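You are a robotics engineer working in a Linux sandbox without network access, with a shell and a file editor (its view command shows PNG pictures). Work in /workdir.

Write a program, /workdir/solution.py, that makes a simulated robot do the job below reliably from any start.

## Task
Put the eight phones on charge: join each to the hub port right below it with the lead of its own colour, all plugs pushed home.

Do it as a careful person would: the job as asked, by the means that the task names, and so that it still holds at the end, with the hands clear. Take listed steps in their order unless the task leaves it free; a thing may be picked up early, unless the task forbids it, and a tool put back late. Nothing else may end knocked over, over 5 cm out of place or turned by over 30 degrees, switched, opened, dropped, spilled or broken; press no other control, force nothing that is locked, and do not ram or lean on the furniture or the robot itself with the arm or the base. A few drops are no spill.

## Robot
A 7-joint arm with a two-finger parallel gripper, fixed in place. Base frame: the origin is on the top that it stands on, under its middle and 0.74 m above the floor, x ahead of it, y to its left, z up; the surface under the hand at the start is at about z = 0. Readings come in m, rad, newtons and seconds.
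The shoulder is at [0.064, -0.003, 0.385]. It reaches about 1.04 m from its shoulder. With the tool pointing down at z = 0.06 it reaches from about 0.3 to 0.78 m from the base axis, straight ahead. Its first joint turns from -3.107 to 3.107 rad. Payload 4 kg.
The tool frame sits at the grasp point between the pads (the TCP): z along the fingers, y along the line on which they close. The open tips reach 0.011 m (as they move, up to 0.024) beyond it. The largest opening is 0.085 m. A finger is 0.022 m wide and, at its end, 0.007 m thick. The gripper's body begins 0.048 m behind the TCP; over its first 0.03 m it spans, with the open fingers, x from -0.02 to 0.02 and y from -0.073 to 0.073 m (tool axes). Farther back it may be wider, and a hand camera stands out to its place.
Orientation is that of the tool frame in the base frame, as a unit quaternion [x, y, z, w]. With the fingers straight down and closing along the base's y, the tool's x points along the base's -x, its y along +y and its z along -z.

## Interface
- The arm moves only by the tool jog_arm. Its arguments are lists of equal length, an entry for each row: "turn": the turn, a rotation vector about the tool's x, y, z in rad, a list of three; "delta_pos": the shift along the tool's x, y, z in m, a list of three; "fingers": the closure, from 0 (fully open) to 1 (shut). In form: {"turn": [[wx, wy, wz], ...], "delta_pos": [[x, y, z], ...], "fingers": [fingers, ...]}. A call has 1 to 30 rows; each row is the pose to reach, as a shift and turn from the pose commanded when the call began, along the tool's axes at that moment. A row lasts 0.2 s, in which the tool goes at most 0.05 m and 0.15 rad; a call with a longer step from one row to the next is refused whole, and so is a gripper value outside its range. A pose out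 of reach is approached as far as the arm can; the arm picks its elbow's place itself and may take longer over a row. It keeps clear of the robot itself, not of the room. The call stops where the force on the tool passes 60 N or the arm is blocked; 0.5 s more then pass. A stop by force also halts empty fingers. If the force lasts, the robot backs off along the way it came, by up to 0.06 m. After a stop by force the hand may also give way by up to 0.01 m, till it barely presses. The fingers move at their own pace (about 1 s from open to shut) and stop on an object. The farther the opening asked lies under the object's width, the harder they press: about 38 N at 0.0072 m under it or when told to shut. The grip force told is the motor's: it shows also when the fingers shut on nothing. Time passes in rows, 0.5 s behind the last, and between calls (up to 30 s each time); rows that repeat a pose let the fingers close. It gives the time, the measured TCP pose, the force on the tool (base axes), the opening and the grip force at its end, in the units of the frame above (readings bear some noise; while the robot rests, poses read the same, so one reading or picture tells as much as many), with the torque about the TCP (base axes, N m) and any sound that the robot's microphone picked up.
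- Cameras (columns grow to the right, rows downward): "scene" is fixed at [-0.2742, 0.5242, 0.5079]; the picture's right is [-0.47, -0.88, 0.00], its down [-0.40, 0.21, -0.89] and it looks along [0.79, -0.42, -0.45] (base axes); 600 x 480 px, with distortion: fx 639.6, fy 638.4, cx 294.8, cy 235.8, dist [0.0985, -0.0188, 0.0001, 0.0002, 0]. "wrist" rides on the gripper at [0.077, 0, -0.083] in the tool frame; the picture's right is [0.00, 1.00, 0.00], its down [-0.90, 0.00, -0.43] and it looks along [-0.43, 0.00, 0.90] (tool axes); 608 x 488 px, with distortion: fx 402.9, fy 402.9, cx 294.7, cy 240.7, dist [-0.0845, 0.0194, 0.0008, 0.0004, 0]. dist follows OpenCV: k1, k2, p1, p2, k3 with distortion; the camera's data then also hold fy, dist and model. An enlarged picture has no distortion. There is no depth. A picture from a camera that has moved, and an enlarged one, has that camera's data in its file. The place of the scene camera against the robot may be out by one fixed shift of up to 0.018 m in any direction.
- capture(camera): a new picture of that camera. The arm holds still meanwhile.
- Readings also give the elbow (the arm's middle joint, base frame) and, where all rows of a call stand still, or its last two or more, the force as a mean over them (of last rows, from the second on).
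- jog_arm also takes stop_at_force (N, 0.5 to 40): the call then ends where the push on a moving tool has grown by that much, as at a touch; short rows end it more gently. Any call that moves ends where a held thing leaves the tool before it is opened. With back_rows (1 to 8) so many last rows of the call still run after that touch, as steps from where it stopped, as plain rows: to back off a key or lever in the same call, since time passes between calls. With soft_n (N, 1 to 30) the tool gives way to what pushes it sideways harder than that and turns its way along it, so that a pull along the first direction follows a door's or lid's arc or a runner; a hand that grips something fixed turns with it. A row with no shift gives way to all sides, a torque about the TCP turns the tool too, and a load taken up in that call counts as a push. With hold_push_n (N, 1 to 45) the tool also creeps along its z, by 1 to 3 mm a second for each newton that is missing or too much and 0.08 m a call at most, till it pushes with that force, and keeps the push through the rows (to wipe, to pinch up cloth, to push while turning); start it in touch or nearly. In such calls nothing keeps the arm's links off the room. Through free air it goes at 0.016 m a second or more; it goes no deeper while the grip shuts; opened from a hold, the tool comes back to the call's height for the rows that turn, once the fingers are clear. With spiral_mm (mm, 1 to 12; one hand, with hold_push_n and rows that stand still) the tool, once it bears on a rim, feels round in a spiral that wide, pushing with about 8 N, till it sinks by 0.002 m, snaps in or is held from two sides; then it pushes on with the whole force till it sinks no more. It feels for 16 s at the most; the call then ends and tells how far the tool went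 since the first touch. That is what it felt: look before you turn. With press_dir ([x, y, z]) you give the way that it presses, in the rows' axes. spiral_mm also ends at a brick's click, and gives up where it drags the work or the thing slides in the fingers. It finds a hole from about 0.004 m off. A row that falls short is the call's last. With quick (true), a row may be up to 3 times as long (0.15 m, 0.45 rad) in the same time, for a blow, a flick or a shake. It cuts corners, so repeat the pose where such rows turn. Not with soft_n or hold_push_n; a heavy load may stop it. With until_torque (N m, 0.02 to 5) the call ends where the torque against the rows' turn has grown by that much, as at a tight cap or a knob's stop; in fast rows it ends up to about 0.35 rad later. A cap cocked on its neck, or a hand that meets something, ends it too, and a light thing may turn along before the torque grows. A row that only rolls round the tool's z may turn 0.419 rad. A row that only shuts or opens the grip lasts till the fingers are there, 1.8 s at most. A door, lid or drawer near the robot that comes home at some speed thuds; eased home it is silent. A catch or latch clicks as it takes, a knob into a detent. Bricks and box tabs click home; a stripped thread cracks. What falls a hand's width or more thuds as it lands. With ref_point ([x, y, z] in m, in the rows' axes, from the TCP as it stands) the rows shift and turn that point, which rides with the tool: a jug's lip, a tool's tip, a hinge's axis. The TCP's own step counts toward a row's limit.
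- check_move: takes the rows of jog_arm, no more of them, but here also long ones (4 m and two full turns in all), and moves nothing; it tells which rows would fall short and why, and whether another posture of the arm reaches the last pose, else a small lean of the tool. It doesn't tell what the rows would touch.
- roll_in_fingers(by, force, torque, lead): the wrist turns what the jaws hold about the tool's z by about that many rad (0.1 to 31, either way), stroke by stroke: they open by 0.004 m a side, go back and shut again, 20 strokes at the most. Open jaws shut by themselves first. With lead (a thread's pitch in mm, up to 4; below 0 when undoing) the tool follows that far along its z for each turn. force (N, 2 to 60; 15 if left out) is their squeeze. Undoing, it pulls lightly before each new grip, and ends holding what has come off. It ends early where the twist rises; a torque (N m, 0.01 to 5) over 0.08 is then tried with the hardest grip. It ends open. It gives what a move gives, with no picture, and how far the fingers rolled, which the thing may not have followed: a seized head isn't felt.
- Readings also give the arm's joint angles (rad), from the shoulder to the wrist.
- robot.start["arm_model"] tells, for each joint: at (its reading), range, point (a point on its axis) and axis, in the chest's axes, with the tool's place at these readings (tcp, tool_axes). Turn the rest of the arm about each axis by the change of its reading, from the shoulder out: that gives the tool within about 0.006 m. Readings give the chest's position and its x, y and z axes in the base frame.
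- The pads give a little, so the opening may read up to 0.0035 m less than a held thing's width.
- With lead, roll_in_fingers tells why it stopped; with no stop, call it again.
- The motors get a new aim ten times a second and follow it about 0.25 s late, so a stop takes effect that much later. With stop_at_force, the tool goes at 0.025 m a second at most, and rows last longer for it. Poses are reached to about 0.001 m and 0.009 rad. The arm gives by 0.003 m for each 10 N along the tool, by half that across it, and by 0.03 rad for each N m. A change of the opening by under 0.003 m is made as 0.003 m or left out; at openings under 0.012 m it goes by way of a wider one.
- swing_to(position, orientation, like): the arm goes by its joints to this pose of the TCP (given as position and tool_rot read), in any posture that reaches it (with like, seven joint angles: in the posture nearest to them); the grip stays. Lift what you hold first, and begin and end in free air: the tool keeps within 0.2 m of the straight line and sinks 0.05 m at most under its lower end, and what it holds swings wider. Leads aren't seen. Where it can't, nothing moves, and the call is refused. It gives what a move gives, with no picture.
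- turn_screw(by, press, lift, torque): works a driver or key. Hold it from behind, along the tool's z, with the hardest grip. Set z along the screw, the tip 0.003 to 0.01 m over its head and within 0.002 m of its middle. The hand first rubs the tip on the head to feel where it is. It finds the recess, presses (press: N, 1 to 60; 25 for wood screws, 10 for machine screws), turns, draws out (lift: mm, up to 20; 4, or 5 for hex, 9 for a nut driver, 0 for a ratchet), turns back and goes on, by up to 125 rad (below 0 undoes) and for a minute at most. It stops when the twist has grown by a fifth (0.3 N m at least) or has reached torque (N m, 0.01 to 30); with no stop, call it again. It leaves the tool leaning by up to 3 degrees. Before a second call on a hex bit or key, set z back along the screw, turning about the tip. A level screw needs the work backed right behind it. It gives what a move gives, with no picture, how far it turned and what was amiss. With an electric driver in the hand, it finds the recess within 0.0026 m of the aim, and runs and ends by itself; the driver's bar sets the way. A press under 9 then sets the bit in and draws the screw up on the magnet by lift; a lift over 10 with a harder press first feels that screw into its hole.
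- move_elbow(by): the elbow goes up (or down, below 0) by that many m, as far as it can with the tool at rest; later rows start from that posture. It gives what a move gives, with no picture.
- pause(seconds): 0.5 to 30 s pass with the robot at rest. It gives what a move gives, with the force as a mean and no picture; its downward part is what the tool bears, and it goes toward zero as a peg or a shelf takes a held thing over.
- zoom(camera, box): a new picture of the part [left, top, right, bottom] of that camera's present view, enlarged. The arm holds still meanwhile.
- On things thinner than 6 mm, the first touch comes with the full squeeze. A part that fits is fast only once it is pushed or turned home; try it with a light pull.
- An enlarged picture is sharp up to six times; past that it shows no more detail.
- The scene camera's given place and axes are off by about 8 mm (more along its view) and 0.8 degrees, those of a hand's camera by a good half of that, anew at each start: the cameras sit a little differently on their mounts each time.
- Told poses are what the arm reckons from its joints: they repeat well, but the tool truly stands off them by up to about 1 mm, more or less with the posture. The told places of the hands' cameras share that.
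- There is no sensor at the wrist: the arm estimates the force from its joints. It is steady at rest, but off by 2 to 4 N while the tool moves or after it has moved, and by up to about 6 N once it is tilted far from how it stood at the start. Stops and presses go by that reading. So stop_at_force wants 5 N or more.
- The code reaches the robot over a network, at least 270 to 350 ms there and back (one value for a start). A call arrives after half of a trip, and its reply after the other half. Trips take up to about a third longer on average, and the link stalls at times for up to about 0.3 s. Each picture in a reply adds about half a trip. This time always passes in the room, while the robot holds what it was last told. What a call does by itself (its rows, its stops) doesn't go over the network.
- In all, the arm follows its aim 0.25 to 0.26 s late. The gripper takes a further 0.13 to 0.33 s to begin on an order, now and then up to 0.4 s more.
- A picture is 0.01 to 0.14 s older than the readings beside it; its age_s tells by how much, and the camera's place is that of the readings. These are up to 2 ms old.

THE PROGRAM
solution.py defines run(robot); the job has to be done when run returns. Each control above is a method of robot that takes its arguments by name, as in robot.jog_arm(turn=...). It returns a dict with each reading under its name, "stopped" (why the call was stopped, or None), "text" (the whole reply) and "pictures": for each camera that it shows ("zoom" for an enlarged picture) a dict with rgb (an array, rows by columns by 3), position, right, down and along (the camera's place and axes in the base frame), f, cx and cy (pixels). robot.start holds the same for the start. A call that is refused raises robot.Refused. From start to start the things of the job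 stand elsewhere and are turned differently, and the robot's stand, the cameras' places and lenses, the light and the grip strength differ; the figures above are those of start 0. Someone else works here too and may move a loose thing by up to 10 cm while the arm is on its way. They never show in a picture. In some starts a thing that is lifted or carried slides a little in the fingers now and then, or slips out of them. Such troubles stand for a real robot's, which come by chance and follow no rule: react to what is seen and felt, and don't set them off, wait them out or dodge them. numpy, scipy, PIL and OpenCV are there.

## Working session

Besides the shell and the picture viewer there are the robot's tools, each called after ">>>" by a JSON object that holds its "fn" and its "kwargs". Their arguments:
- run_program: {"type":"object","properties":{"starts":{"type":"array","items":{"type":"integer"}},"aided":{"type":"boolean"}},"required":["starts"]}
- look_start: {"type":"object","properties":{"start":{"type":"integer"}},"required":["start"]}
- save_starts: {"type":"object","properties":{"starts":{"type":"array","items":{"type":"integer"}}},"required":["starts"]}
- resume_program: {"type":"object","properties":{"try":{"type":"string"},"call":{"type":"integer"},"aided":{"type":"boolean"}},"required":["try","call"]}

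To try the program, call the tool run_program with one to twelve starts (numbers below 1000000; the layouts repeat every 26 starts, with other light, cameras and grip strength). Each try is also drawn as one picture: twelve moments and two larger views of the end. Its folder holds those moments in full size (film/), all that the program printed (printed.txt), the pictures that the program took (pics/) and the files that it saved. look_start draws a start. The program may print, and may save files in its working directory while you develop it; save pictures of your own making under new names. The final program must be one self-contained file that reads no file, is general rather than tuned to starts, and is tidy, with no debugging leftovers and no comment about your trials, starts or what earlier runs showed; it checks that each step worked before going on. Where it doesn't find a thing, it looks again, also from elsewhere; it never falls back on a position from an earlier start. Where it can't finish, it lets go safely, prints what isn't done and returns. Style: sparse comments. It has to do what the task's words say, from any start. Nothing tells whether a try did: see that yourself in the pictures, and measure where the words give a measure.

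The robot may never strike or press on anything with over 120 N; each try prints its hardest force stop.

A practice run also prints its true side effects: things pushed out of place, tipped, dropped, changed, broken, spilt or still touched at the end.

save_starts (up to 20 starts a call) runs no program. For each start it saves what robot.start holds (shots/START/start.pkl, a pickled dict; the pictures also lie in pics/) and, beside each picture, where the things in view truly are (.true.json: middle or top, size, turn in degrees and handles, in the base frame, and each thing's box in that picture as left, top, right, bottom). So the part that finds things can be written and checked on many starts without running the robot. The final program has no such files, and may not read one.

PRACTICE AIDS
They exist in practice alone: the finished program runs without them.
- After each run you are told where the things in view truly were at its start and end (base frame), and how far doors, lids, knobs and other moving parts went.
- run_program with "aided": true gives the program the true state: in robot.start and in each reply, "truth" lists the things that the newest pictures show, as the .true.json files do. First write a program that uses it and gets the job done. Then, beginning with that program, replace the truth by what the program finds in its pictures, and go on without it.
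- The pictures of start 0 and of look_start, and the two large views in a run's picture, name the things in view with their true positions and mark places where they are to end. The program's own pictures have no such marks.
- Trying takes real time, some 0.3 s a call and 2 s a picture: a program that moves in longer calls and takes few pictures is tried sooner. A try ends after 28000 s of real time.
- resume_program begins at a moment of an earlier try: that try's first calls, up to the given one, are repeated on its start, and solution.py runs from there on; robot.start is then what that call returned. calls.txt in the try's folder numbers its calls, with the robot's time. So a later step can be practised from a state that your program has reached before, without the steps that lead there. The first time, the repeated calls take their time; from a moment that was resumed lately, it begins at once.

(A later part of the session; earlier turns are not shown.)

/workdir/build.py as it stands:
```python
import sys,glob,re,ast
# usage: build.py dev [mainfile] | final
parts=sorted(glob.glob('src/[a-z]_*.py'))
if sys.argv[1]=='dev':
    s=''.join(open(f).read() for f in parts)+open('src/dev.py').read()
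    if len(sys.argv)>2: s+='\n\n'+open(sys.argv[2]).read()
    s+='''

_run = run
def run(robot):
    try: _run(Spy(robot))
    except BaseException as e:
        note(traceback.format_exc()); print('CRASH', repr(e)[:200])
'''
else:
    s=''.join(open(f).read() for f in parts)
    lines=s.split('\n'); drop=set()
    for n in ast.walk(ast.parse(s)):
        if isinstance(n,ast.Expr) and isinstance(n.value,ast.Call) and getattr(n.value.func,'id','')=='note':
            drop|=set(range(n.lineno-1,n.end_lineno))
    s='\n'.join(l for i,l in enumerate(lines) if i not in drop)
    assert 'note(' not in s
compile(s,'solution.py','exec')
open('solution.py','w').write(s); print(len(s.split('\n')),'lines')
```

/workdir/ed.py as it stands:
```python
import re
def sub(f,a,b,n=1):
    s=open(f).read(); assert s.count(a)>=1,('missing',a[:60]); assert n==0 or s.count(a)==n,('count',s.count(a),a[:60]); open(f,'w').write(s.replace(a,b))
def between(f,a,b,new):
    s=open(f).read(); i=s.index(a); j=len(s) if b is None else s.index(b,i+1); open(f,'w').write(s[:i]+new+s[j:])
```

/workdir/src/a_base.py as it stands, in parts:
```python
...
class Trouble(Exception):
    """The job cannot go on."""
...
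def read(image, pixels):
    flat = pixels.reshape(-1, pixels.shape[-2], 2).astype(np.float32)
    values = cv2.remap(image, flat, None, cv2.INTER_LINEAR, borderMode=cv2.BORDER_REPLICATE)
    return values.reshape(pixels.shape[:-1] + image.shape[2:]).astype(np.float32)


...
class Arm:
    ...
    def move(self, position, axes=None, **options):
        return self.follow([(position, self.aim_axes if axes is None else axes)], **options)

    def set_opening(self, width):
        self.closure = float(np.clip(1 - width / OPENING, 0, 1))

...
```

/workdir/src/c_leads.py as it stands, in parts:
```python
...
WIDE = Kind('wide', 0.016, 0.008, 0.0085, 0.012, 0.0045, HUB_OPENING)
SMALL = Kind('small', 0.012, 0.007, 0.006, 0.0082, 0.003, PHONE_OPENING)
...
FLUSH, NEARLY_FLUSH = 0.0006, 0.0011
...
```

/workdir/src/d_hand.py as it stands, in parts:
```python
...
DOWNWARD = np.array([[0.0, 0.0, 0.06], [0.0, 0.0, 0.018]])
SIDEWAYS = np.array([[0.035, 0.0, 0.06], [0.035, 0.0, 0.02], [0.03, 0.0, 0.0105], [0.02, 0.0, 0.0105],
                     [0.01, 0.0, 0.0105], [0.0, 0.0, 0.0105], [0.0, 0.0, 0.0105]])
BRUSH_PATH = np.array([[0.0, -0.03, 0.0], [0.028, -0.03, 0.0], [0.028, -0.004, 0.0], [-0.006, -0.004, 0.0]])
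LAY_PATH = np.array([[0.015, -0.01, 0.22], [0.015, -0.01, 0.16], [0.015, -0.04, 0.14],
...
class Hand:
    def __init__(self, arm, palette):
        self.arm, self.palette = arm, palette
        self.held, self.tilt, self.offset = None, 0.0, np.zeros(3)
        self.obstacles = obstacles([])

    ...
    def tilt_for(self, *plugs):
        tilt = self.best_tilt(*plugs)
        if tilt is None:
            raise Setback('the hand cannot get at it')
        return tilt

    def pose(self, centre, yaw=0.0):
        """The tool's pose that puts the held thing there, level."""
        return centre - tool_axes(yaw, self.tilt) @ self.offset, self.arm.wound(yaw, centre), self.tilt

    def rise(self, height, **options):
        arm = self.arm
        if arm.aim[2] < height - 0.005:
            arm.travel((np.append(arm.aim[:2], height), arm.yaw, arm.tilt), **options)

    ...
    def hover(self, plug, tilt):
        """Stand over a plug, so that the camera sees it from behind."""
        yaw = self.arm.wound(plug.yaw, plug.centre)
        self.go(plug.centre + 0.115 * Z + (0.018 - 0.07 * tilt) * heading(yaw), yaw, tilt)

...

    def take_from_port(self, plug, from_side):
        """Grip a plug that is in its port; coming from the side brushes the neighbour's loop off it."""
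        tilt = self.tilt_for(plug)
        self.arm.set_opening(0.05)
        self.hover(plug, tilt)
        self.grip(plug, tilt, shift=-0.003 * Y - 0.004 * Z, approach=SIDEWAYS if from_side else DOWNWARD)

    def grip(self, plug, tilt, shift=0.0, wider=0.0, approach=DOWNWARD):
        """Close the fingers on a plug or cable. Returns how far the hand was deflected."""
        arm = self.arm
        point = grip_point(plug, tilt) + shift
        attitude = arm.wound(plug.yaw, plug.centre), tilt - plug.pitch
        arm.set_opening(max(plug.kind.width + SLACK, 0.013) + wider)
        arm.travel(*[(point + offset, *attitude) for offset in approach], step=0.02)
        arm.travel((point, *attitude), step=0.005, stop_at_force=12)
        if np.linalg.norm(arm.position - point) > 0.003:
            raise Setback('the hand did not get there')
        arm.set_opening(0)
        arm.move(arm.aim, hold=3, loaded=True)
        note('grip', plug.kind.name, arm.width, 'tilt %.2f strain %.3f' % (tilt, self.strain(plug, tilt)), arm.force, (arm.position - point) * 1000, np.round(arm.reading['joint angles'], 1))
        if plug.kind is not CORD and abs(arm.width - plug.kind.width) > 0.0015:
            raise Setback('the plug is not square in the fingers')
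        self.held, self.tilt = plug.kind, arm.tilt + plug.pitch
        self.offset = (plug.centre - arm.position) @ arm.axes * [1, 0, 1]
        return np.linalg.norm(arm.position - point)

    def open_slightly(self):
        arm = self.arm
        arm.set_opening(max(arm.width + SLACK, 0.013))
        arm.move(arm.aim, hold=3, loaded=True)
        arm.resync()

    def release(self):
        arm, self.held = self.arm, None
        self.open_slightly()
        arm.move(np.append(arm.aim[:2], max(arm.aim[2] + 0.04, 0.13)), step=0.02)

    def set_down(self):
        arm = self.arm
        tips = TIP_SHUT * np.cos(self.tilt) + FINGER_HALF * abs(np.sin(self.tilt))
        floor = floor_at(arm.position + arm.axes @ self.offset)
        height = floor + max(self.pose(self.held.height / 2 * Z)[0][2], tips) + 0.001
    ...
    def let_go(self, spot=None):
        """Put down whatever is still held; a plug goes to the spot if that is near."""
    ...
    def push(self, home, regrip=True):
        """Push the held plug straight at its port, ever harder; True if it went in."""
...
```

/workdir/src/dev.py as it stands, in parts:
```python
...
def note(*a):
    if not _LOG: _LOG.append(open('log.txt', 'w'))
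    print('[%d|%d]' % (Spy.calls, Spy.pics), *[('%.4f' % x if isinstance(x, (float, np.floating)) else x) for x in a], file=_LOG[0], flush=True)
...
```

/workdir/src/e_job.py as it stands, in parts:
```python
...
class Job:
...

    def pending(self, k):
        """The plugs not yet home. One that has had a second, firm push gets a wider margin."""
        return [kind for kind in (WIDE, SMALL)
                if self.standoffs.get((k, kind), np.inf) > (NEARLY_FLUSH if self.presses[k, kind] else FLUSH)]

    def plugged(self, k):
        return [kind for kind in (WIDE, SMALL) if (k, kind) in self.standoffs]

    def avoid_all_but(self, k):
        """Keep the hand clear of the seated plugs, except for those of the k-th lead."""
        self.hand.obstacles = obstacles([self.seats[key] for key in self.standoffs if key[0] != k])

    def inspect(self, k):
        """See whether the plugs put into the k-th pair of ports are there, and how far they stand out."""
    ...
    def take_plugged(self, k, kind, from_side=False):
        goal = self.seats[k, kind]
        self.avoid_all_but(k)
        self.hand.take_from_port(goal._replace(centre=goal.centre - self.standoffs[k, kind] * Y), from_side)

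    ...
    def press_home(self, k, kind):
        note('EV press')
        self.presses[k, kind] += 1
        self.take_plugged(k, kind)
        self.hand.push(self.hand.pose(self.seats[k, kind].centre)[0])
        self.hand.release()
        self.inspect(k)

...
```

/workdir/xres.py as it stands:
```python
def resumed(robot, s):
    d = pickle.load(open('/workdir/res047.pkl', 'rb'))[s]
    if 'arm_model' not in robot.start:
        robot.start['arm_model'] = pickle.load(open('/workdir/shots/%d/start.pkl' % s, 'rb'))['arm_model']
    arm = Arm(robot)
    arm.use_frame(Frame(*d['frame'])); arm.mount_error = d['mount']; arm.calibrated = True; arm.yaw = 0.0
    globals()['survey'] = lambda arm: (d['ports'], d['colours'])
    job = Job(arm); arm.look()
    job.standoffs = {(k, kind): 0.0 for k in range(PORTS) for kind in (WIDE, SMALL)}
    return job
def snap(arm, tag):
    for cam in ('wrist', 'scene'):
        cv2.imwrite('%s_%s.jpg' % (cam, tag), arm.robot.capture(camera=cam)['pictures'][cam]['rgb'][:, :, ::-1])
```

View /workdir/v/m.jpg

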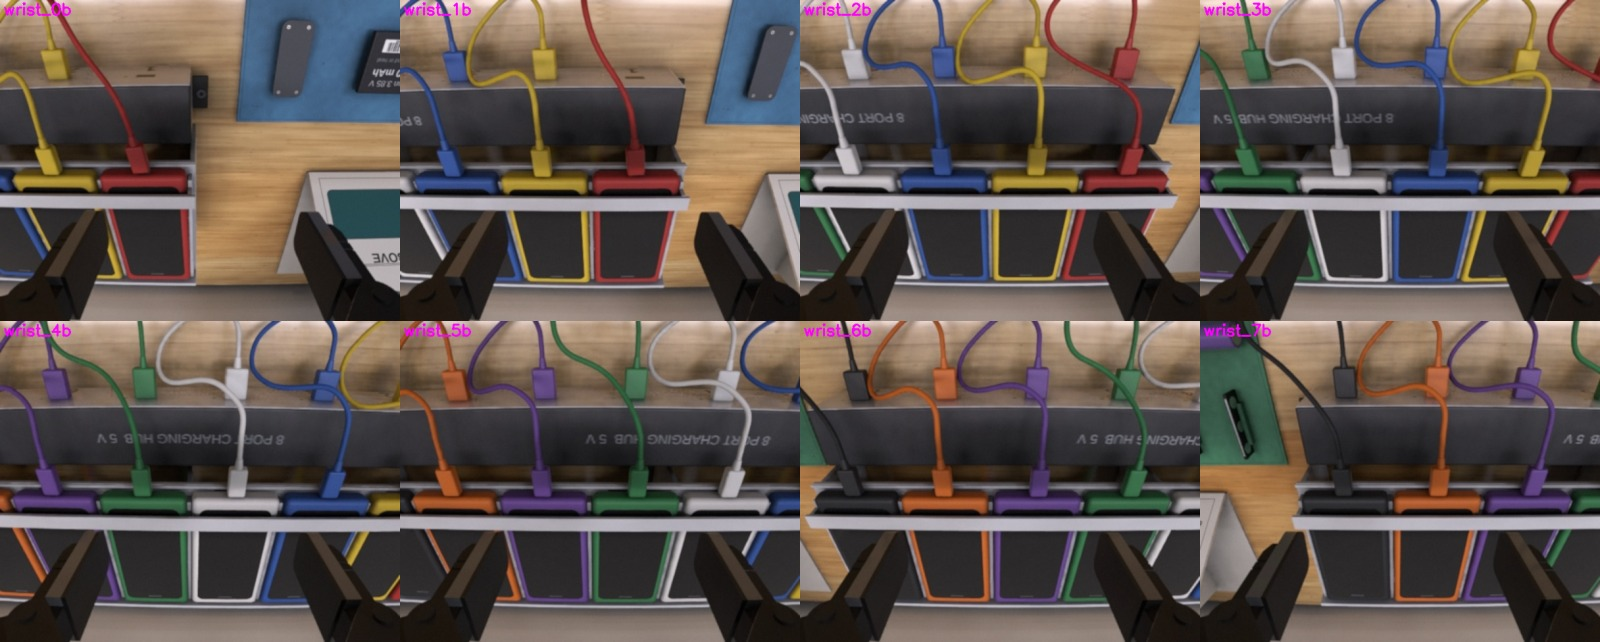

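```bash
cd /workdir && cp -r src keep/src051 && cat > p.py <<'EOF'
from ed import *
f='src/d_hand.py'
sub(f,'''BRUSH_PATH =''','''INSIDE_LOOP = np.array([[0.016, -0.026, 0.06], [0.016, -0.026, 0.0125], [0.008, -0.026, 0.0105],
                        [0.0, -0.02, 0.0105], [0.0, -0.01, 0.0105], [0.0, 0.0, 0.0105], [0.0, 0.0, 0.0105]])
BRUSH_PATH =''')
sub(f,'''        self.held, self.tilt, self.offset = None, 0.0, np.zeros(3)
''','''        self.held, self.tilt, self.offset, self.in_loop = None, 0.0, np.zeros(3), False
''')
between(f,'    def take_from_port','    def grip(','''    def take_from_port(self, plug, approach):
        tilt = self.tilt_for(plug)
        self.arm.set_opening(0.05)
        self.hover(plug, tilt)
        self.in_loop = approach is INSIDE_LOOP
        self.grip(plug, tilt, shift=-0.003 * Y - 0.004 * Z, approach=approach)

''')
sub(f,'''        self.open_slightly()
        arm.move(np.append(arm.aim[:2], max(arm.aim[2] + 0.04, 0.13)), step=0.02)
''','''        self.open_slightly()
        if self.in_loop:
            # Rising at once would hook the cable that crosses over the plug.
            arm.move(arm.aim + [0.0, -0.028, 0.008], step=0.012)
        self.in_loop = False
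        arm.move(np.append(arm.aim[:2], max(arm.aim[2] + 0.04, 0.13)), step=0.02)
''')
sub(f,'''        arm = self.arm
        out = arm.position - (self.held.nose + 0.008) * Y
''','''        arm, self.in_loop = self.arm, False
        out = arm.position - (self.held.nose + 0.008) * Y
''')
f='src/e_job.py'
between(f,'    def pending','    def plugged','''    def is_home(self, k, kind):
        """A plug gets a wider margin after a second, firm push, or once it has been passed as home."""
        proven = self.presses[k, kind] or (kind is WIDE and (k, SMALL) in self.standoffs and self.passed[k])
        return self.standoffs.get((k, kind), np.inf) <= (NEARLY_FLUSH if proven else FLUSH)

    def pending(self, k):
        return [kind for kind in (WIDE, SMALL) if not self.is_home(k, kind)]

''')
EOF
grep -n "FLUSH" src/*.py; for s in 340 348 349 353; do tail -1 runs/047_start$s/calls.txt; done; sed -n '/^def standoff/,/^def [a-z_]*(/p' src/c_leads.py; sed -n '/^def drift/,/^def [a-z_]*(/p' src/c_leads.py
```

```text
src/c_leads.py:14:FLUSH, NEARLY_FLUSH = 0.0006, 0.0011
src/c_leads.py:435:    return distance if score.max() > 0.57 else max(distance, NEARLY_FLUSH)
src/e_job.py:71:                if self.standoffs.get((k, kind), np.inf) > (NEARLY_FLUSH if self.presses[k, kind] else FLUSH)]
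9514 15291.7 s jog_arm
4505 7202.9 s jog_arm
1468 2290.6 s jog_arm
4459 8420.4 s jog_arm
def standoff(closeup, seated):
    """How far a plug stands out from its seat in a port, or None if the port is empty."""
    shifts = np.mgrid[-0.002:0.002:17j, 0.002:-0.009:45j, 0:0:1j].reshape(3, -1).T
    score = closeup.match(seated.kind, seated.centre + shifts, np.eye(3)[None], 0.0004, with_nose=False)
    gaping = find_port(closeup.view, mouth(seated), seated.kind.opening, 0.003) is not None
    note('standoff', seated.kind.name, round(float(score.max()), 2), round(float(np.median(score)), 2), shifts[score.argmax()] * 1000, gaping)
    if score.max() < (0.9 if gaping else 0.62 if seated.kind is WIDE else 0.48):
        return None
    distance = drift(closeup.view, seated) - shifts[score.argmax(), 1]
    return distance if score.max() > 0.57 else max(distance, NEARLY_FLUSH)
def drift(view, seated):
    """How far along y a picture of a port is off, by the hub's top edge or the lip under the phones."""
    y, z, sign = (0.001, HUB_TOP, -1) if seated.kind is WIDE else (0.0505, 0.0735, 1)
    strip = view.sample(grid([seated.centre[0] - 0.022, y - 0.0025, z], 0.00025 * Y, 0.002 * X, 21, 23))
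    slope = sign * np.median(ndimage.gaussian_filter1d(strip.mean(2), 1, order=1, mode='nearest'), 0)
    return 0.00025 * peak(slope, 1 + slope[1:-1].argmax()) - 0.0025


def standoff(closeup, seated):
```

```bash
cd /workdir && python3 - <<'EOF'
s=open('p.py').read()
i=s.index("between(f,'    def pending'")
s=s[:i]+'''between(f,'    def pending','    def plugged',\'\'\'    def pending(self, k):
        """The plugs not yet home; the margin is wider after a second push, and under a closed loop."""
        def margin(kind):
            return NEARLY_FLUSH if self.presses[k, kind] or self.looped(k, kind) else FLUSH

        return [kind for kind in (WIDE, SMALL) if self.standoffs.get((k, kind), np.inf) > margin(kind)]

    def looped(self, k, kind):
        return kind is WIDE and SMALL in self.plugged(k)

\'\'\')
between(f,'    def take_plugged','    def let_go',\'\'\'    def take_plugged(self, k, kind, from_side=False):
        """Grip a plug that is in its port; coming from the side brushes the neighbour's loop off it."""
        goal = self.seats[k, kind]
        approach = INSIDE_LOOP if self.looped(k, kind) else SIDEWAYS if from_side else DOWNWARD
        self.avoid_all_but(k)
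        self.hand.take_from_port(goal._replace(centre=goal.centre - self.standoffs[k, kind] * Y), approach)

\'\'\')
sub(f,'self.hand.push(self.hand.pose(self.seats[k, kind].centre)[0])','self.hand.push(self.hand.pose(self.seats[k, kind].centre)[0], regrip=False)')
sub(f,"""        for turn in range(24):
            try:
""","""        for turn in range(24):
            if self.arm.reading['clock'] > PATIENCE:
                raise Trouble('the job is taking far too long')
            try:
""")
sub(f,"MOST_OVERLAP = 0.016\\n","PATIENCE = 7200.0\\nMOST_OVERLAP = 0.016\\n")
'''
open('p.py','w').write(s)
EOF
python3 p.py && cat > x15.py <<'EOF'
exec(open('/workdir/xres.py').read())
def run(robot):
    job = resumed(robot, START); hand, arm = job.hand, job.arm
    for k in list(range(8)) + list(range(8))[::-1]:
        note('=== port', k, 0)
        if job.plugged(k) != [WIDE, SMALL]: continue
        try:
            job.press_home(k, WIDE)
        except Setback as e:
            note('SETBACK', e); job.let_go(k); job.inspect(k)
        if k: job.inspect(k - 1)
        snap(arm, '%db' % k)
EOF
sed 's/START/340/' x15.py > x16.py; python3 build.py dev x16.py
```

```text
1743 lines
```

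>>> {"fn": "resume_program", "kwargs": {"try": "047_start340", "call": 773, "aided": true}}

```text
start 340: the program ran to its end; ended at 1705 s after 340 calls; force stops 0; side effects: none; picture: runs/052_start340/film.png
truly, at the start (base frame, m): red charging lead middle [0.31, 0.221, 0.002]; wide red plug middle [0.286, 0.289, 0.004], turned 6.0 degrees; small red plug middle [0.32, 0.291, 0.004], turned 6.0 degrees; yellow charging lead middle [0.515, 0.171, 0.002]; wide yellow plug middle [0.499, 0.242, 0.004], turned -1.0 degrees; small yellow plug middle [0.533, 0.24, 0.004], turned -1.0 degrees; blue charging lead middle [0.249, 0.223, 0.002]; wide blue plug middle [0.211, 0.284, 0.004], turned 18.0 degrees; small blue plug middle [0.244, 0.294, 0.004], turned 18.0 degrees; white charging lead middle [0.373, 0.207, 0.002]; wide white plug middle [0.353, 0.276, 0.004], turned 3.0 degrees; small white plug middle [0.387, 0.277, 0.004], turned 2.0 degrees; green charging lead middle [0.631, 0.154, 0.002]; wide green plug middle [0.625, 0.226, 0.004], turned -9.0 degrees; small green plug middle [0.658, 0.219, 0.004], turned -9.0 degrees; purple charging lead middle [0.691, 0.232, 0.002]
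truly, at the end (base frame, m): red charging lead middle [0.271, 0.323, 0.048]; wide red plug middle [0.247, 0.342, 0.032], turned 0.0 degrees; small red plug middle [0.247, 0.395, 0.079], turned 0.0 degrees; yellow charging lead middle [0.343, 0.327, 0.055]; wide yellow plug middle [0.313, 0.342, 0.032], turned 0.0 degrees; small yellow plug middle [0.314, 0.395, 0.079], turned 0.0 degrees; blue charging lead middle [0.403, 0.327, 0.043]; wide blue plug middle [0.379, 0.342, 0.032], turned 0.0 degrees; small blue plug middle [0.379, 0.395, 0.079], turned 0.0 degrees; white charging lead middle [0.468, 0.326, 0.042]; wide white plug middle [0.445, 0.342, 0.032], turned 0.0 degrees; small white plug middle [0.445, 0.395, 0.079], turned 0.0 degrees; green charging lead middle [0.532, 0.314, 0.049]; wide green plug middle [0.511, 0.342, 0.032], turned 0.0 degrees; small green plug middle [0.511, 0.395, 0.079], turned 0.0 degrees; purple charging lead middle [0.6, 0.329, 0.042]
```

```bash
cd /workdir && grep -E "inspect|SETBACK|stopped|pop|Error" runs/052_start340/log.txt | cut -c1-170; sed 's/START/353/' x15.py > x16.py; python3 build.py dev x16.py
```

```text
[17|3] inspect 0 [-0.0, 0.2]
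[36|5] inspect 1 [-0.0, 0.1]
[39|7] inspect 0 [0.1, 0.1]
[58|9] inspect 2 [-0.7, 0.0]
[61|11] inspect 1 [-0.1, 0.1]
[80|13] inspect 3 [0.0, 0.2]
[83|15] inspect 2 [-0.7, -0.0]
[101|17] inspect 4 [-0.7, 0.1]
[104|19] inspect 3 [0.1, 0.4]
[123|21] inspect 5 [0.2, -0.1]
[126|23] inspect 4 [-0.7, 0.0]
[144|25] inspect 6 [0.1, 0.3]
[147|27] inspect 5 [-0.7, 0.1]
[165|29] inspect 7 [-0.6, 0.1]
[168|31] inspect 6 [0.1, 0.3]
[187|33] inspect 7 [-0.7, -0.0]
[190|35] inspect 6 [0.1, 0.3]
[208|37] inspect 6 [-0.0, 0.2]
[211|39] inspect 5 [-0.6, 0.1]
[229|41] inspect 5 [-0.6, -0.1]
[232|43] inspect 4 [-0.8, 0.0]
[251|45] inspect 4 [-0.7, -0.0]
[254|47] inspect 3 [-0.0, 0.4]
[272|49] inspect 3 [0.0, 0.2]
[275|51] inspect 2 [-0.7, -0.0]
[294|53] inspect 2 [-0.4, 0.1]
[297|55] inspect 1 [0.7, 0.2]
[317|57] inspect 1 [-0.1, 0.1]
[320|59] inspect 0 [0.1, 0.1]
[338|61] inspect 0 [-0.1, 0.2]
1743 lines
```

```bash
cd /workdir && sed 's/START/349/' x15.py > x16.py; python3 build.py dev x16.py; ls shots | tr '\n' ' ' | cut -c1-400
```

```text
1743 lines
0 1 10 102 104 105 106 11 111 112 119 12 120 121 124 128 13 14 15 16 17 18 19 2 20 21 22 23 24 25 26 27 28 3 33 34 340 348 349 353 4 41 42 43 46 5 50 52 53 54 59 6 60 67 68 69 7 72 76 78 79 8 80 85 86 9 93 94 95 98 
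```

>>> {"fn": "resume_program", "kwargs": {"try": "047_start349", "call": 807, "aided": true}}

```text
start 349: the program ran to its end; ended at 1769 s after 338 calls; force stops 0; side effects: none; picture: runs/053_start349/film.png
truly, at the start (base frame, m): red charging lead middle [0.341, 0.151, 0.002]; wide red plug middle [0.339, 0.223, 0.004], turned -11.0 degrees; small red plug middle [0.372, 0.215, 0.004], turned -11.0 degrees; yellow charging lead middle [0.574, 0.169, 0.002]; wide yellow plug middle [0.546, 0.236, 0.004], turned 9.0 degrees; small yellow plug middle [0.58, 0.24, 0.004], turned 9.0 degrees; blue charging lead middle [0.278, 0.168, 0.002]; wide blue plug middle [0.26, 0.238, 0.004], turned 2.0 degrees; small blue plug middle [0.294, 0.238, 0.004], turned 2.0 degrees; white charging lead middle [0.412, 0.213, 0.002]; wide white plug middle [0.39, 0.282, 0.004], turned 4.0 degrees; small white plug middle [0.424, 0.284, 0.004], turned 4.0 degrees; green charging lead middle [0.682, 0.144, 0.002]; wide green plug middle [0.686, 0.216, 0.004], turned -16.0 degrees; small green plug middle [0.718, 0.206, 0.004], turned -16.0 degrees; purple charging lead middle [0.746, 0.226, 0.002]
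truly, at the end (base frame, m): red charging lead middle [0.319, 0.321, 0.047]; wide red plug middle [0.297, 0.342, 0.032], turned 0.0 degrees; small red plug middle [0.298, 0.395, 0.079], turned 0.0 degrees; yellow charging lead middle [0.384, 0.311, 0.052]; wide yellow plug middle [0.363, 0.342, 0.032], turned 0.0 degrees; small yellow plug middle [0.363, 0.395, 0.079], turned 0.0 degrees; blue charging lead middle [0.453, 0.331, 0.043]; wide blue plug middle [0.429, 0.342, 0.032], turned 0.0 degrees; small blue plug middle [0.429, 0.395, 0.079], turned 0.0 degrees; white charging lead middle [0.519, 0.326, 0.042]; small white plug middle [0.495, 0.395, 0.079], turned 0.0 degrees; green charging lead middle [0.583, 0.326, 0.042]; wide green plug middle [0.561, 0.342, 0.032], turned 0.0 degrees; small green plug middle [0.56, 0.395, 0.079], turned 0.0 degrees; purple charging lead middle [0.65, 0.332, 0.045]; small purple plug middle [0.627, 0.395, 0.079], turned 0.0 degrees
```

```bash
cd /workdir && grep -E "inspect|SETBACK|stopped|pop|Error" runs/053_start349/log.txt | cut -c1-170
```

```text
[18|3] inspect 0 [-0.1, -0.0]
[37|5] inspect 1 [-0.0, 0.0]
[40|7] inspect 0 [-0.1, 0.0]
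[58|9] inspect 2 [-0.7, -0.2]
[61|11] inspect 1 [-0.0, 0.0]
[80|13] inspect 3 [0.3, 0.0]
[83|15] inspect 2 [-0.7, 0.0]
[102|17] inspect 4 [-1.0, -0.2]
[105|19] inspect 3 [0.0, -0.1]
[123|21] inspect 5 [-0.7, -0.3]
[126|23] inspect 4 [-0.9, -0.2]
[144|25] inspect 6 [0.0, -0.0]
[147|27] inspect 5 [-0.7, -0.2]
[165|29] inspect 7 [-0.8, -0.5]
[168|31] inspect 6 [0.1, 0.1]
[186|33] inspect 7 [-0.9, 0.2]
[189|35] inspect 6 [0.2, 0.2]
[207|37] inspect 6 [-0.0, 0.0]
[210|39] inspect 5 [-0.0, -0.2]
[228|41] inspect 5 [-0.8, -0.3]
[231|43] inspect 4 [-0.9, -0.1]
[249|45] inspect 4 [-0.8, -0.1]
[252|47] inspect 3 [0.2, 0.0]
[271|49] inspect 3 [-0.0, 0.0]
[274|51] inspect 2 [-0.6, 0.0]
[293|53] inspect 2 [-0.9, -0.0]
[296|55] inspect 1 [-0.0, 0.1]
[314|57] inspect 1 [-0.1, 0.1]
[317|59] inspect 0 [-0.0, -0.1]
[336|61] inspect 0 [-0.3, 0.0]
```

```bash
cd /workdir && cp -r src keep/src053 && python3 build.py final && python3 chk.py; cat chk.py; sed -n '/^# The bench/,/^# Taking, laying/p' solution.py | head -5; cat src/b_bench.py
```

```text
1644 lines
unused defs ['run']
attrs never read []
lines 1644 max 110 {100: 73, 110: 0, 115: 0, 120: 0}
['# Finding the rack, and calibrating the camera on its ports and on the fingers', '# Finding plugs and cables', '# Measuring a plug in enlarged pictures', '# Taking, laying down and plugging in', '        # Pads that turn a plug as they close also squeeze it forward.', '            # Rising at once would hook the cable that crosses over the plug.', "            # The last lead's loop may hang over the port: brush it aside.", '# The job']
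import ast,re,collections
s=open('solution.py').read(); t=ast.parse(s)
words=collections.Counter(re.findall(r'\w+',s))
defs=[n.name for n in ast.walk(t) if isinstance(n,(ast.FunctionDef,ast.ClassDef))]+[x.id for n in t.body if isinstance(n,ast.Assign) for y in n.targets for x in ast.walk(y) if isinstance(x,ast.Name)]
print('unused defs',[d for d in defs if words[d]<2])
for f in ast.walk(t):
    if isinstance(f,ast.FunctionDef):
        st={n.id for n in ast.walk(f) if isinstance(n,ast.Name) and isinstance(n.ctx,ast.Store)}|{a.arg for a in f.args.args+f.args.kwonlyargs}|{h.name for h in ast.walk(f) if isinstance(h,ast.ExceptHandler) and h.name}
        ld={n.id for n in ast.walk(f) if isinstance(n,ast.Name) and isinstance(n.ctx,ast.Load)}
        if st-ld-{'_','self'}: print(f.name,st-ld-{'_','self'})
at=collections.defaultdict(set)
for n in ast.walk(t):
    if isinstance(n,ast.Attribute): at[n.attr].add(type(n.ctx).__name__)
print('attrs never read',[a for a,c in at.items() if 'Load' not in c])
L=[len(l) for l in s.split('\n')]; print('lines',len(L),'max',max(L),{w:sum(l>w for l in L) for w in (100,110,115,120)})
print([l for l in s.split('\n') if '#' in l])


# Finding the rack, and calibrating the camera on its ports and on the fingers

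def rack_pattern(points):
    """Brightness of the rack and hub from above (1 or -1; 0 where it is not known)."""
    x, y = points[..., 0], points[..., 1]
    along = np.abs(x - PITCH * (PORTS - 1) / 2) - PITCH * PORTS / 2
    off_phone = np.abs((x + PITCH / 2) % PITCH - PITCH / 2)
    pattern = np.where((along < 0.025) & (y > -0.035) & (y < 0.21), 1.0, 0.0)
    pattern[(along < 0.004) & (y > -0.022) & (y < 0.19)] = 0
    pattern[(along < 0) & (y > -0.004) & (y < 0.04)] = -1
    pattern[(along < 0) & (y > 0.068) & (y < 0.186)] = 1
    pattern[(along < 0) & (y > 0.081) & (y < 0.175) & (off_phone < 0.025)] = -1
    return pattern


def find_rack(view):
    """Match the rack's pattern in a picture from above. Returns a score and a frame."""
    res, half = 0.005, 64
    ahead = view.axes[:, 2] * (view.origin[2] - 0.085) / -view.axes[2, 2]
    corner = np.append((view.origin + ahead)[:2] - 130 * res, 0.085)
    points = grid(corner, res * X, res * Y, 260, 260)
    value = cv2.GaussianBlur(view.rgb, (0, 0), 1.2).max(2)
    seen = view.clear(points).astype(np.float32)
    image = np.sqrt(view.sample(points, value)) * seen
    middle = np.array([PITCH * (PORTS - 1) / 2, 0.09, 0.0])
    offsets = grid([-half * res, -half * res, 0], res * X, res * Y, 2 * half + 1, 2 * half + 1)

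    def total(a, b):
        return cv2.filter2D(a, -1, b, borderType=cv2.BORDER_CONSTANT)

    def match(yaw):
        pattern = rack_pattern(offsets @ turn_z(yaw) + middle).astype(np.float32)
        known = np.abs(pattern)
        count = total(seen, known) + 1
        mean_image, mean_pattern = total(image, known) / count, total(seen, pattern) / count
        spread = (total(image ** 2, known) / count - mean_image ** 2) * (1 - mean_pattern ** 2)
        score = (total(image, pattern) / count - mean_image * mean_pattern)
        score = score / np.sqrt(np.maximum(spread, 0.5)) * np.minimum(count / known.sum() / 0.8, 1)
        row, column = np.unravel_index(score.argmax(), score.shape)
        return float(score.max()), yaw, points[row, column] * [1, 1, 0]

    best = max((match(yaw) for yaw in np.radians(np.arange(-180, 180, 4))), key=lambda m: m[0])
    score, yaw, centre = max((match(best[1] + d) for d in np.radians(np.arange(-3, 4))),
                             key=lambda m: m[0])
    return score, Frame(centre - turn_z(yaw) @ middle, yaw)


def find_port(view, centre, opening, radius):
    """The dark opening of a port near its expected centre, as a point of that face; or None."""
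    res = 0.00025
    half = np.round(np.array(opening) / 2 / res).astype(int)
    rim = (6, 4) if opening == HUB_OPENING else (3, 3)
    template = np.ones(2 * (half + rim)[::-1] + 1, np.float32)
    template[rim[1]:-rim[1], rim[0]:-rim[0]] = 0
    reach = half + rim + int(radius / res)
    points = grid(centre - res * (reach[0] * X + reach[1] * Z), res * X, res * Z, *(2 * reach + 1))
    sight = centre - view.origin
    if sight[1] < 0.35 * np.linalg.norm(sight) or not view.clear(points[::reach[1], ::reach[0]]).all():
        return None
    patch = view.sample(points).mean(2)
    score = cv2.matchTemplate(patch, cv2.GaussianBlur(template, (0, 0), 1.5), cv2.TM_CCOEFF_NORMED)
    row, column = np.unravel_index(score.argmax(), score.shape)
    if score.max() < 0.65 or not (0 < row < score.shape[0] - 1 and 0 < column < score.shape[1] - 1):
        return None
    shift = [peak(score[row], column), peak(score[:, column], row)] - (np.array(score.shape) - 1) / 2
    return centre + res * (shift[0] * X + shift[1] * Z)


def peak(values, index):
    before, at, after = values[index - 1:index + 2]
    return index + np.clip(0.5 * (before - after) / min(before - 2 * at + after, -1e-9), -0.5, 0.5)


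def finger_edges():
    """Points on the open fingers' outline in the tool frame, with edge and outward directions."""
    inner, outer, side, tip = 0.0419, 0.05, 0.0096, 0.0096
    edges = (([side, inner + 0.002, tip], Y, 0.004, Z),
             ([side, outer, tip - 0.008], Z, 0.006, Y),
             ([0.007 - side, inner, tip], X, 0.011, -Y),
             ([-side, inner, tip - 0.028], Z, 0.022, -Y))
    return np.array([np.array([start + t * along, along, outward]) * [1, mirror, 1]
                     for mirror in (-1, 1) for start, along, length, outward in edges
                     for t in np.linspace(0, length, 6)]).transpose(1, 0, 2)


def outline(view, points, along, outward):
    """Where points on edges fall in the picture, and the edges' outward unit normals there."""
    at, on, out = (view.project(points + 1e-4 * d) for d in (0, along, outward))
    normal = (on - at) @ np.array([[0.0, 1.0], [-1.0, 0.0]])
    normal *= np.sign(((out - at) * normal).sum(1))[:, None] / np.linalg.norm(normal, axis=1)[:, None]
    return at, normal


def find_fingers(pictures):
    """Pixels and normals of the fingers' outline, from pictures with various backgrounds."""
    image = np.max([p['rgb'].max(2) for p in pictures], 0).astype(np.float32)
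    level = np.log(cv2.GaussianBlur(image, (0, 0), 1.5) + 20)
    slopes = np.pad(np.gradient(level)[::-1], ((0, 0), (120, 120), (120, 120)))
    origin, axes = pictures[0]['tool']
    points, along, outward = finger_edges() @ axes.T

    def match(ahead):
        view = View(pictures[0], Frame(), np.array([0, 0, ahead, 0, 0, 0]))
        at, normal = outline(view, origin + points, along, outward)
        score = sum(np.clip(np.tensordot(n, slopes[:, v:v + 161, u:u + 161], 1), -0.1, 0.1)
                    for (u, v), n in zip(np.round(at).astype(int) + 40, normal))
        row, column = np.unravel_index(score.argmax(), score.shape)
        return score.max(), at + [column - 80, row - 80], normal

    _, at, normal = max(map(match, np.arange(-0.018, 0.0181, 0.001)), key=lambda m: m[0])
    steps = np.arange(-5, 5.1, 0.25)
    profile = read(image, at[:, None] + steps[:, None] * normal[:, None])
    slope = ndimage.gaussian_filter1d(profile, 3, order=1, mode='nearest')
    offset = [steps[0] + 0.25 * peak(s, 1 + s[1:-1].argmax()) for s in slope]
    return at + np.array(offset)[:, None] * normal, normal


def port_places(frame_shift):
    row = np.arange(PORTS)[:, None] * PITCH * X
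    return np.vstack([HUB_PORT + row, PHONE_PORT + row + frame_shift])


def calibrate(pictures, frame):
    """Fit the camera's mount and the bench frame. Returns both, and the phones' ports."""
    points = finger_edges()[0]
    fingers, normal = find_fingers(pictures)

    def finger_misfit(state):
        misfit = []
        for picture in pictures:
            origin, axes = picture['tool']
            at = View(picture, Frame(), state[:6]).project(origin + points @ axes.T)
            misfit.append(((at - fingers) * normal).sum(1))
        return np.mean(misfit, 0)

    def misfit(state, sightings):
        bench = Frame(state[6:9], state[9])
        places = port_places(state[10:13])
        ports = [(View(pictures[i], bench, state[:6]).project(places[list(seen)])
                  - np.array(list(seen.values()))).ravel() for i, seen in sightings.items()]
        return np.concatenate(ports + [finger_misfit(state), (state - prior) / spread])

    prior = np.r_[np.zeros(6), frame.origin, frame.yaw, np.zeros(3)]
    spread = np.array([0.02] * 3 + [0.02] * 3 + [0.05, 0.05, 0.001, 0.2] + [0.003] * 3)
    shift = least_squares(lambda s: finger_misfit(np.r_[s, 0, 0, 0]), np.zeros(3), x_scale=0.01).x
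    state = np.r_[shift, prior[3:]]
    for radius, count in ((0.014, PORTS), (0.004, 2 * PORTS), (0.002, 2 * PORTS)):
        places = port_places(state[10:13])
        sightings = {}
        for i, picture in enumerate(pictures):
            view = View(picture, Frame(state[6:9], state[9]), state[:6])
            for k in range(count):
                port = find_port(view, places[k], HUB_OPENING if k < PORTS else PHONE_OPENING, radius)
                if port is not None:
                    sightings.setdefault(i, {})[k] = view.project(port)
        if not sightings:
            return None
        state = least_squares(misfit, state, args=(sightings,), loss='cauchy', f_scale=0.7,
                              x_scale=spread).x
    bench = Frame(state[6:9], state[9])
    places = port_places(state[10:13])
    sideways = [[] for _ in places]
    for i, seen in sightings.items():
        view = View(pictures[i], bench, state[:6])
        for k, pixel in seen.items():
            at = view.project(places[k])
            if np.linalg.norm(pixel - at) < (1.5 if k < PORTS else 4):
                step = view.project(places[k] + 0.001 * X) - at
                sideways[k].append(0.001 * (pixel - at) @ step / (step @ step))
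    note('calib', state, [len(s) for s in sideways], np.array([np.median(s or [0]) for s in sideways]) * 1000, np.abs(finger_misfit(state)).mean(), np.median(np.abs(misfit(state, sightings))))
    if not all(sideways[:PORTS]):
        return None
    places[PORTS:, 0] += [np.median(s) if len(s) > 1 else 0.0 for s in sideways[PORTS:]]
    return state[:6], bench, places[PORTS:]


def phone_colours(views, ports):
    """The colour of each phone's case beside its port."""
    colours = []
    for port in ports:
        points = port + np.outer([-20, -16, -12, -9, 9, 12, 16, 20], 0.001 * X)
        near = sorted(views, key=lambda view: np.linalg.norm(view.origin - port))
        samples = [view.sample(points) for view in near if view.clear(points).all()]
        colours.append(np.median(samples[:3], (0, 1)))
    return colours


def viewing_pose(arm, position, yaw, tilt):
    """The nearest pose within reach, found by drawing the wrist toward or from the shoulder."""
    position, axes = np.array(position, float), tool_axes(yaw, tilt)
    for _ in range(40):
        if arm.stretch(position, axes) < -0.005:
            break
        away = (position - axes[:, 2] * WRIST_TO_TCP - arm.frame.into(SHOULDER)) * [1, 1, 0]
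        distance = np.linalg.norm(away)
        position += away / distance * (0.008 if distance < 0.4 else -0.008)
    return position, axes


def survey(arm):
    """Find the bench and calibrate; leaves the arm in the bench frame."""
    for bearing in (0.35, -0.45, 1.0, -1.1, 0.0):
        arm.use_frame(Frame())
        arm.set_opening(OPENING)
        arm.swing(turn_z(bearing) @ [0.48, 0.0, 0.42], bearing - 0.35, 0.0)
        score, frame = find_rack(arm.look())
        note('rack', score, frame.origin, frame.yaw)
        if score < 0.45 or frame.into(SHOULDER)[1] > 0.05:
            continue
        arm.use_frame(frame)
        arm.move(*viewing_pose(arm, [0.23, 0.02, 0.42], 0.0, -0.15))
        score, better = find_rack(arm.look())
        note('rack', score, better.origin, better.yaw)
        if score < 0.55:
            continue
        arm.use_frame(Frame(frame.out(better.origin), frame.yaw + better.yaw))
        pictures = []
        for x, y, z, yaw, tilt in ((0.04, -0.04, 0.16, 0.0, 0.3), (0.07, 0.02, 0.15, 0.0, 0.35),
                                   (0.18, -0.03, 0.14, 0.45, 0.3), (0.2, 0.02, 0.15, 0.0, 0.4),
                                   (0.3, -0.03, 0.14, -0.45, 0.3), (0.33, 0.02, 0.15, 0.0, 0.45),
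                                   (0.44, 0.01, 0.15, 0.0, 0.5), (0.42, -0.07, 0.12, 0.0, 0.45),
                                   (0.25, -0.2, 0.22, 0.0, 0.1), (0.15, -0.25, 0.25, 0.0, -0.1)):
            arm.move(*viewing_pose(arm, [x, y, z], yaw, tilt))
            pictures.append(arm.look().picture)
        result = calibrate(pictures, arm.frame)
        if result:
            arm.mount_error, bench, phone_ports = result
            arm.calibrated = True
            arm.use_frame(bench)
            return phone_ports, phone_colours([arm.view(p) for p in pictures], phone_ports)
        arm.move(arm.aim * [1, 1, 0] + 0.35 * Z)
    raise Trouble('the rack and its hub were not found')
```

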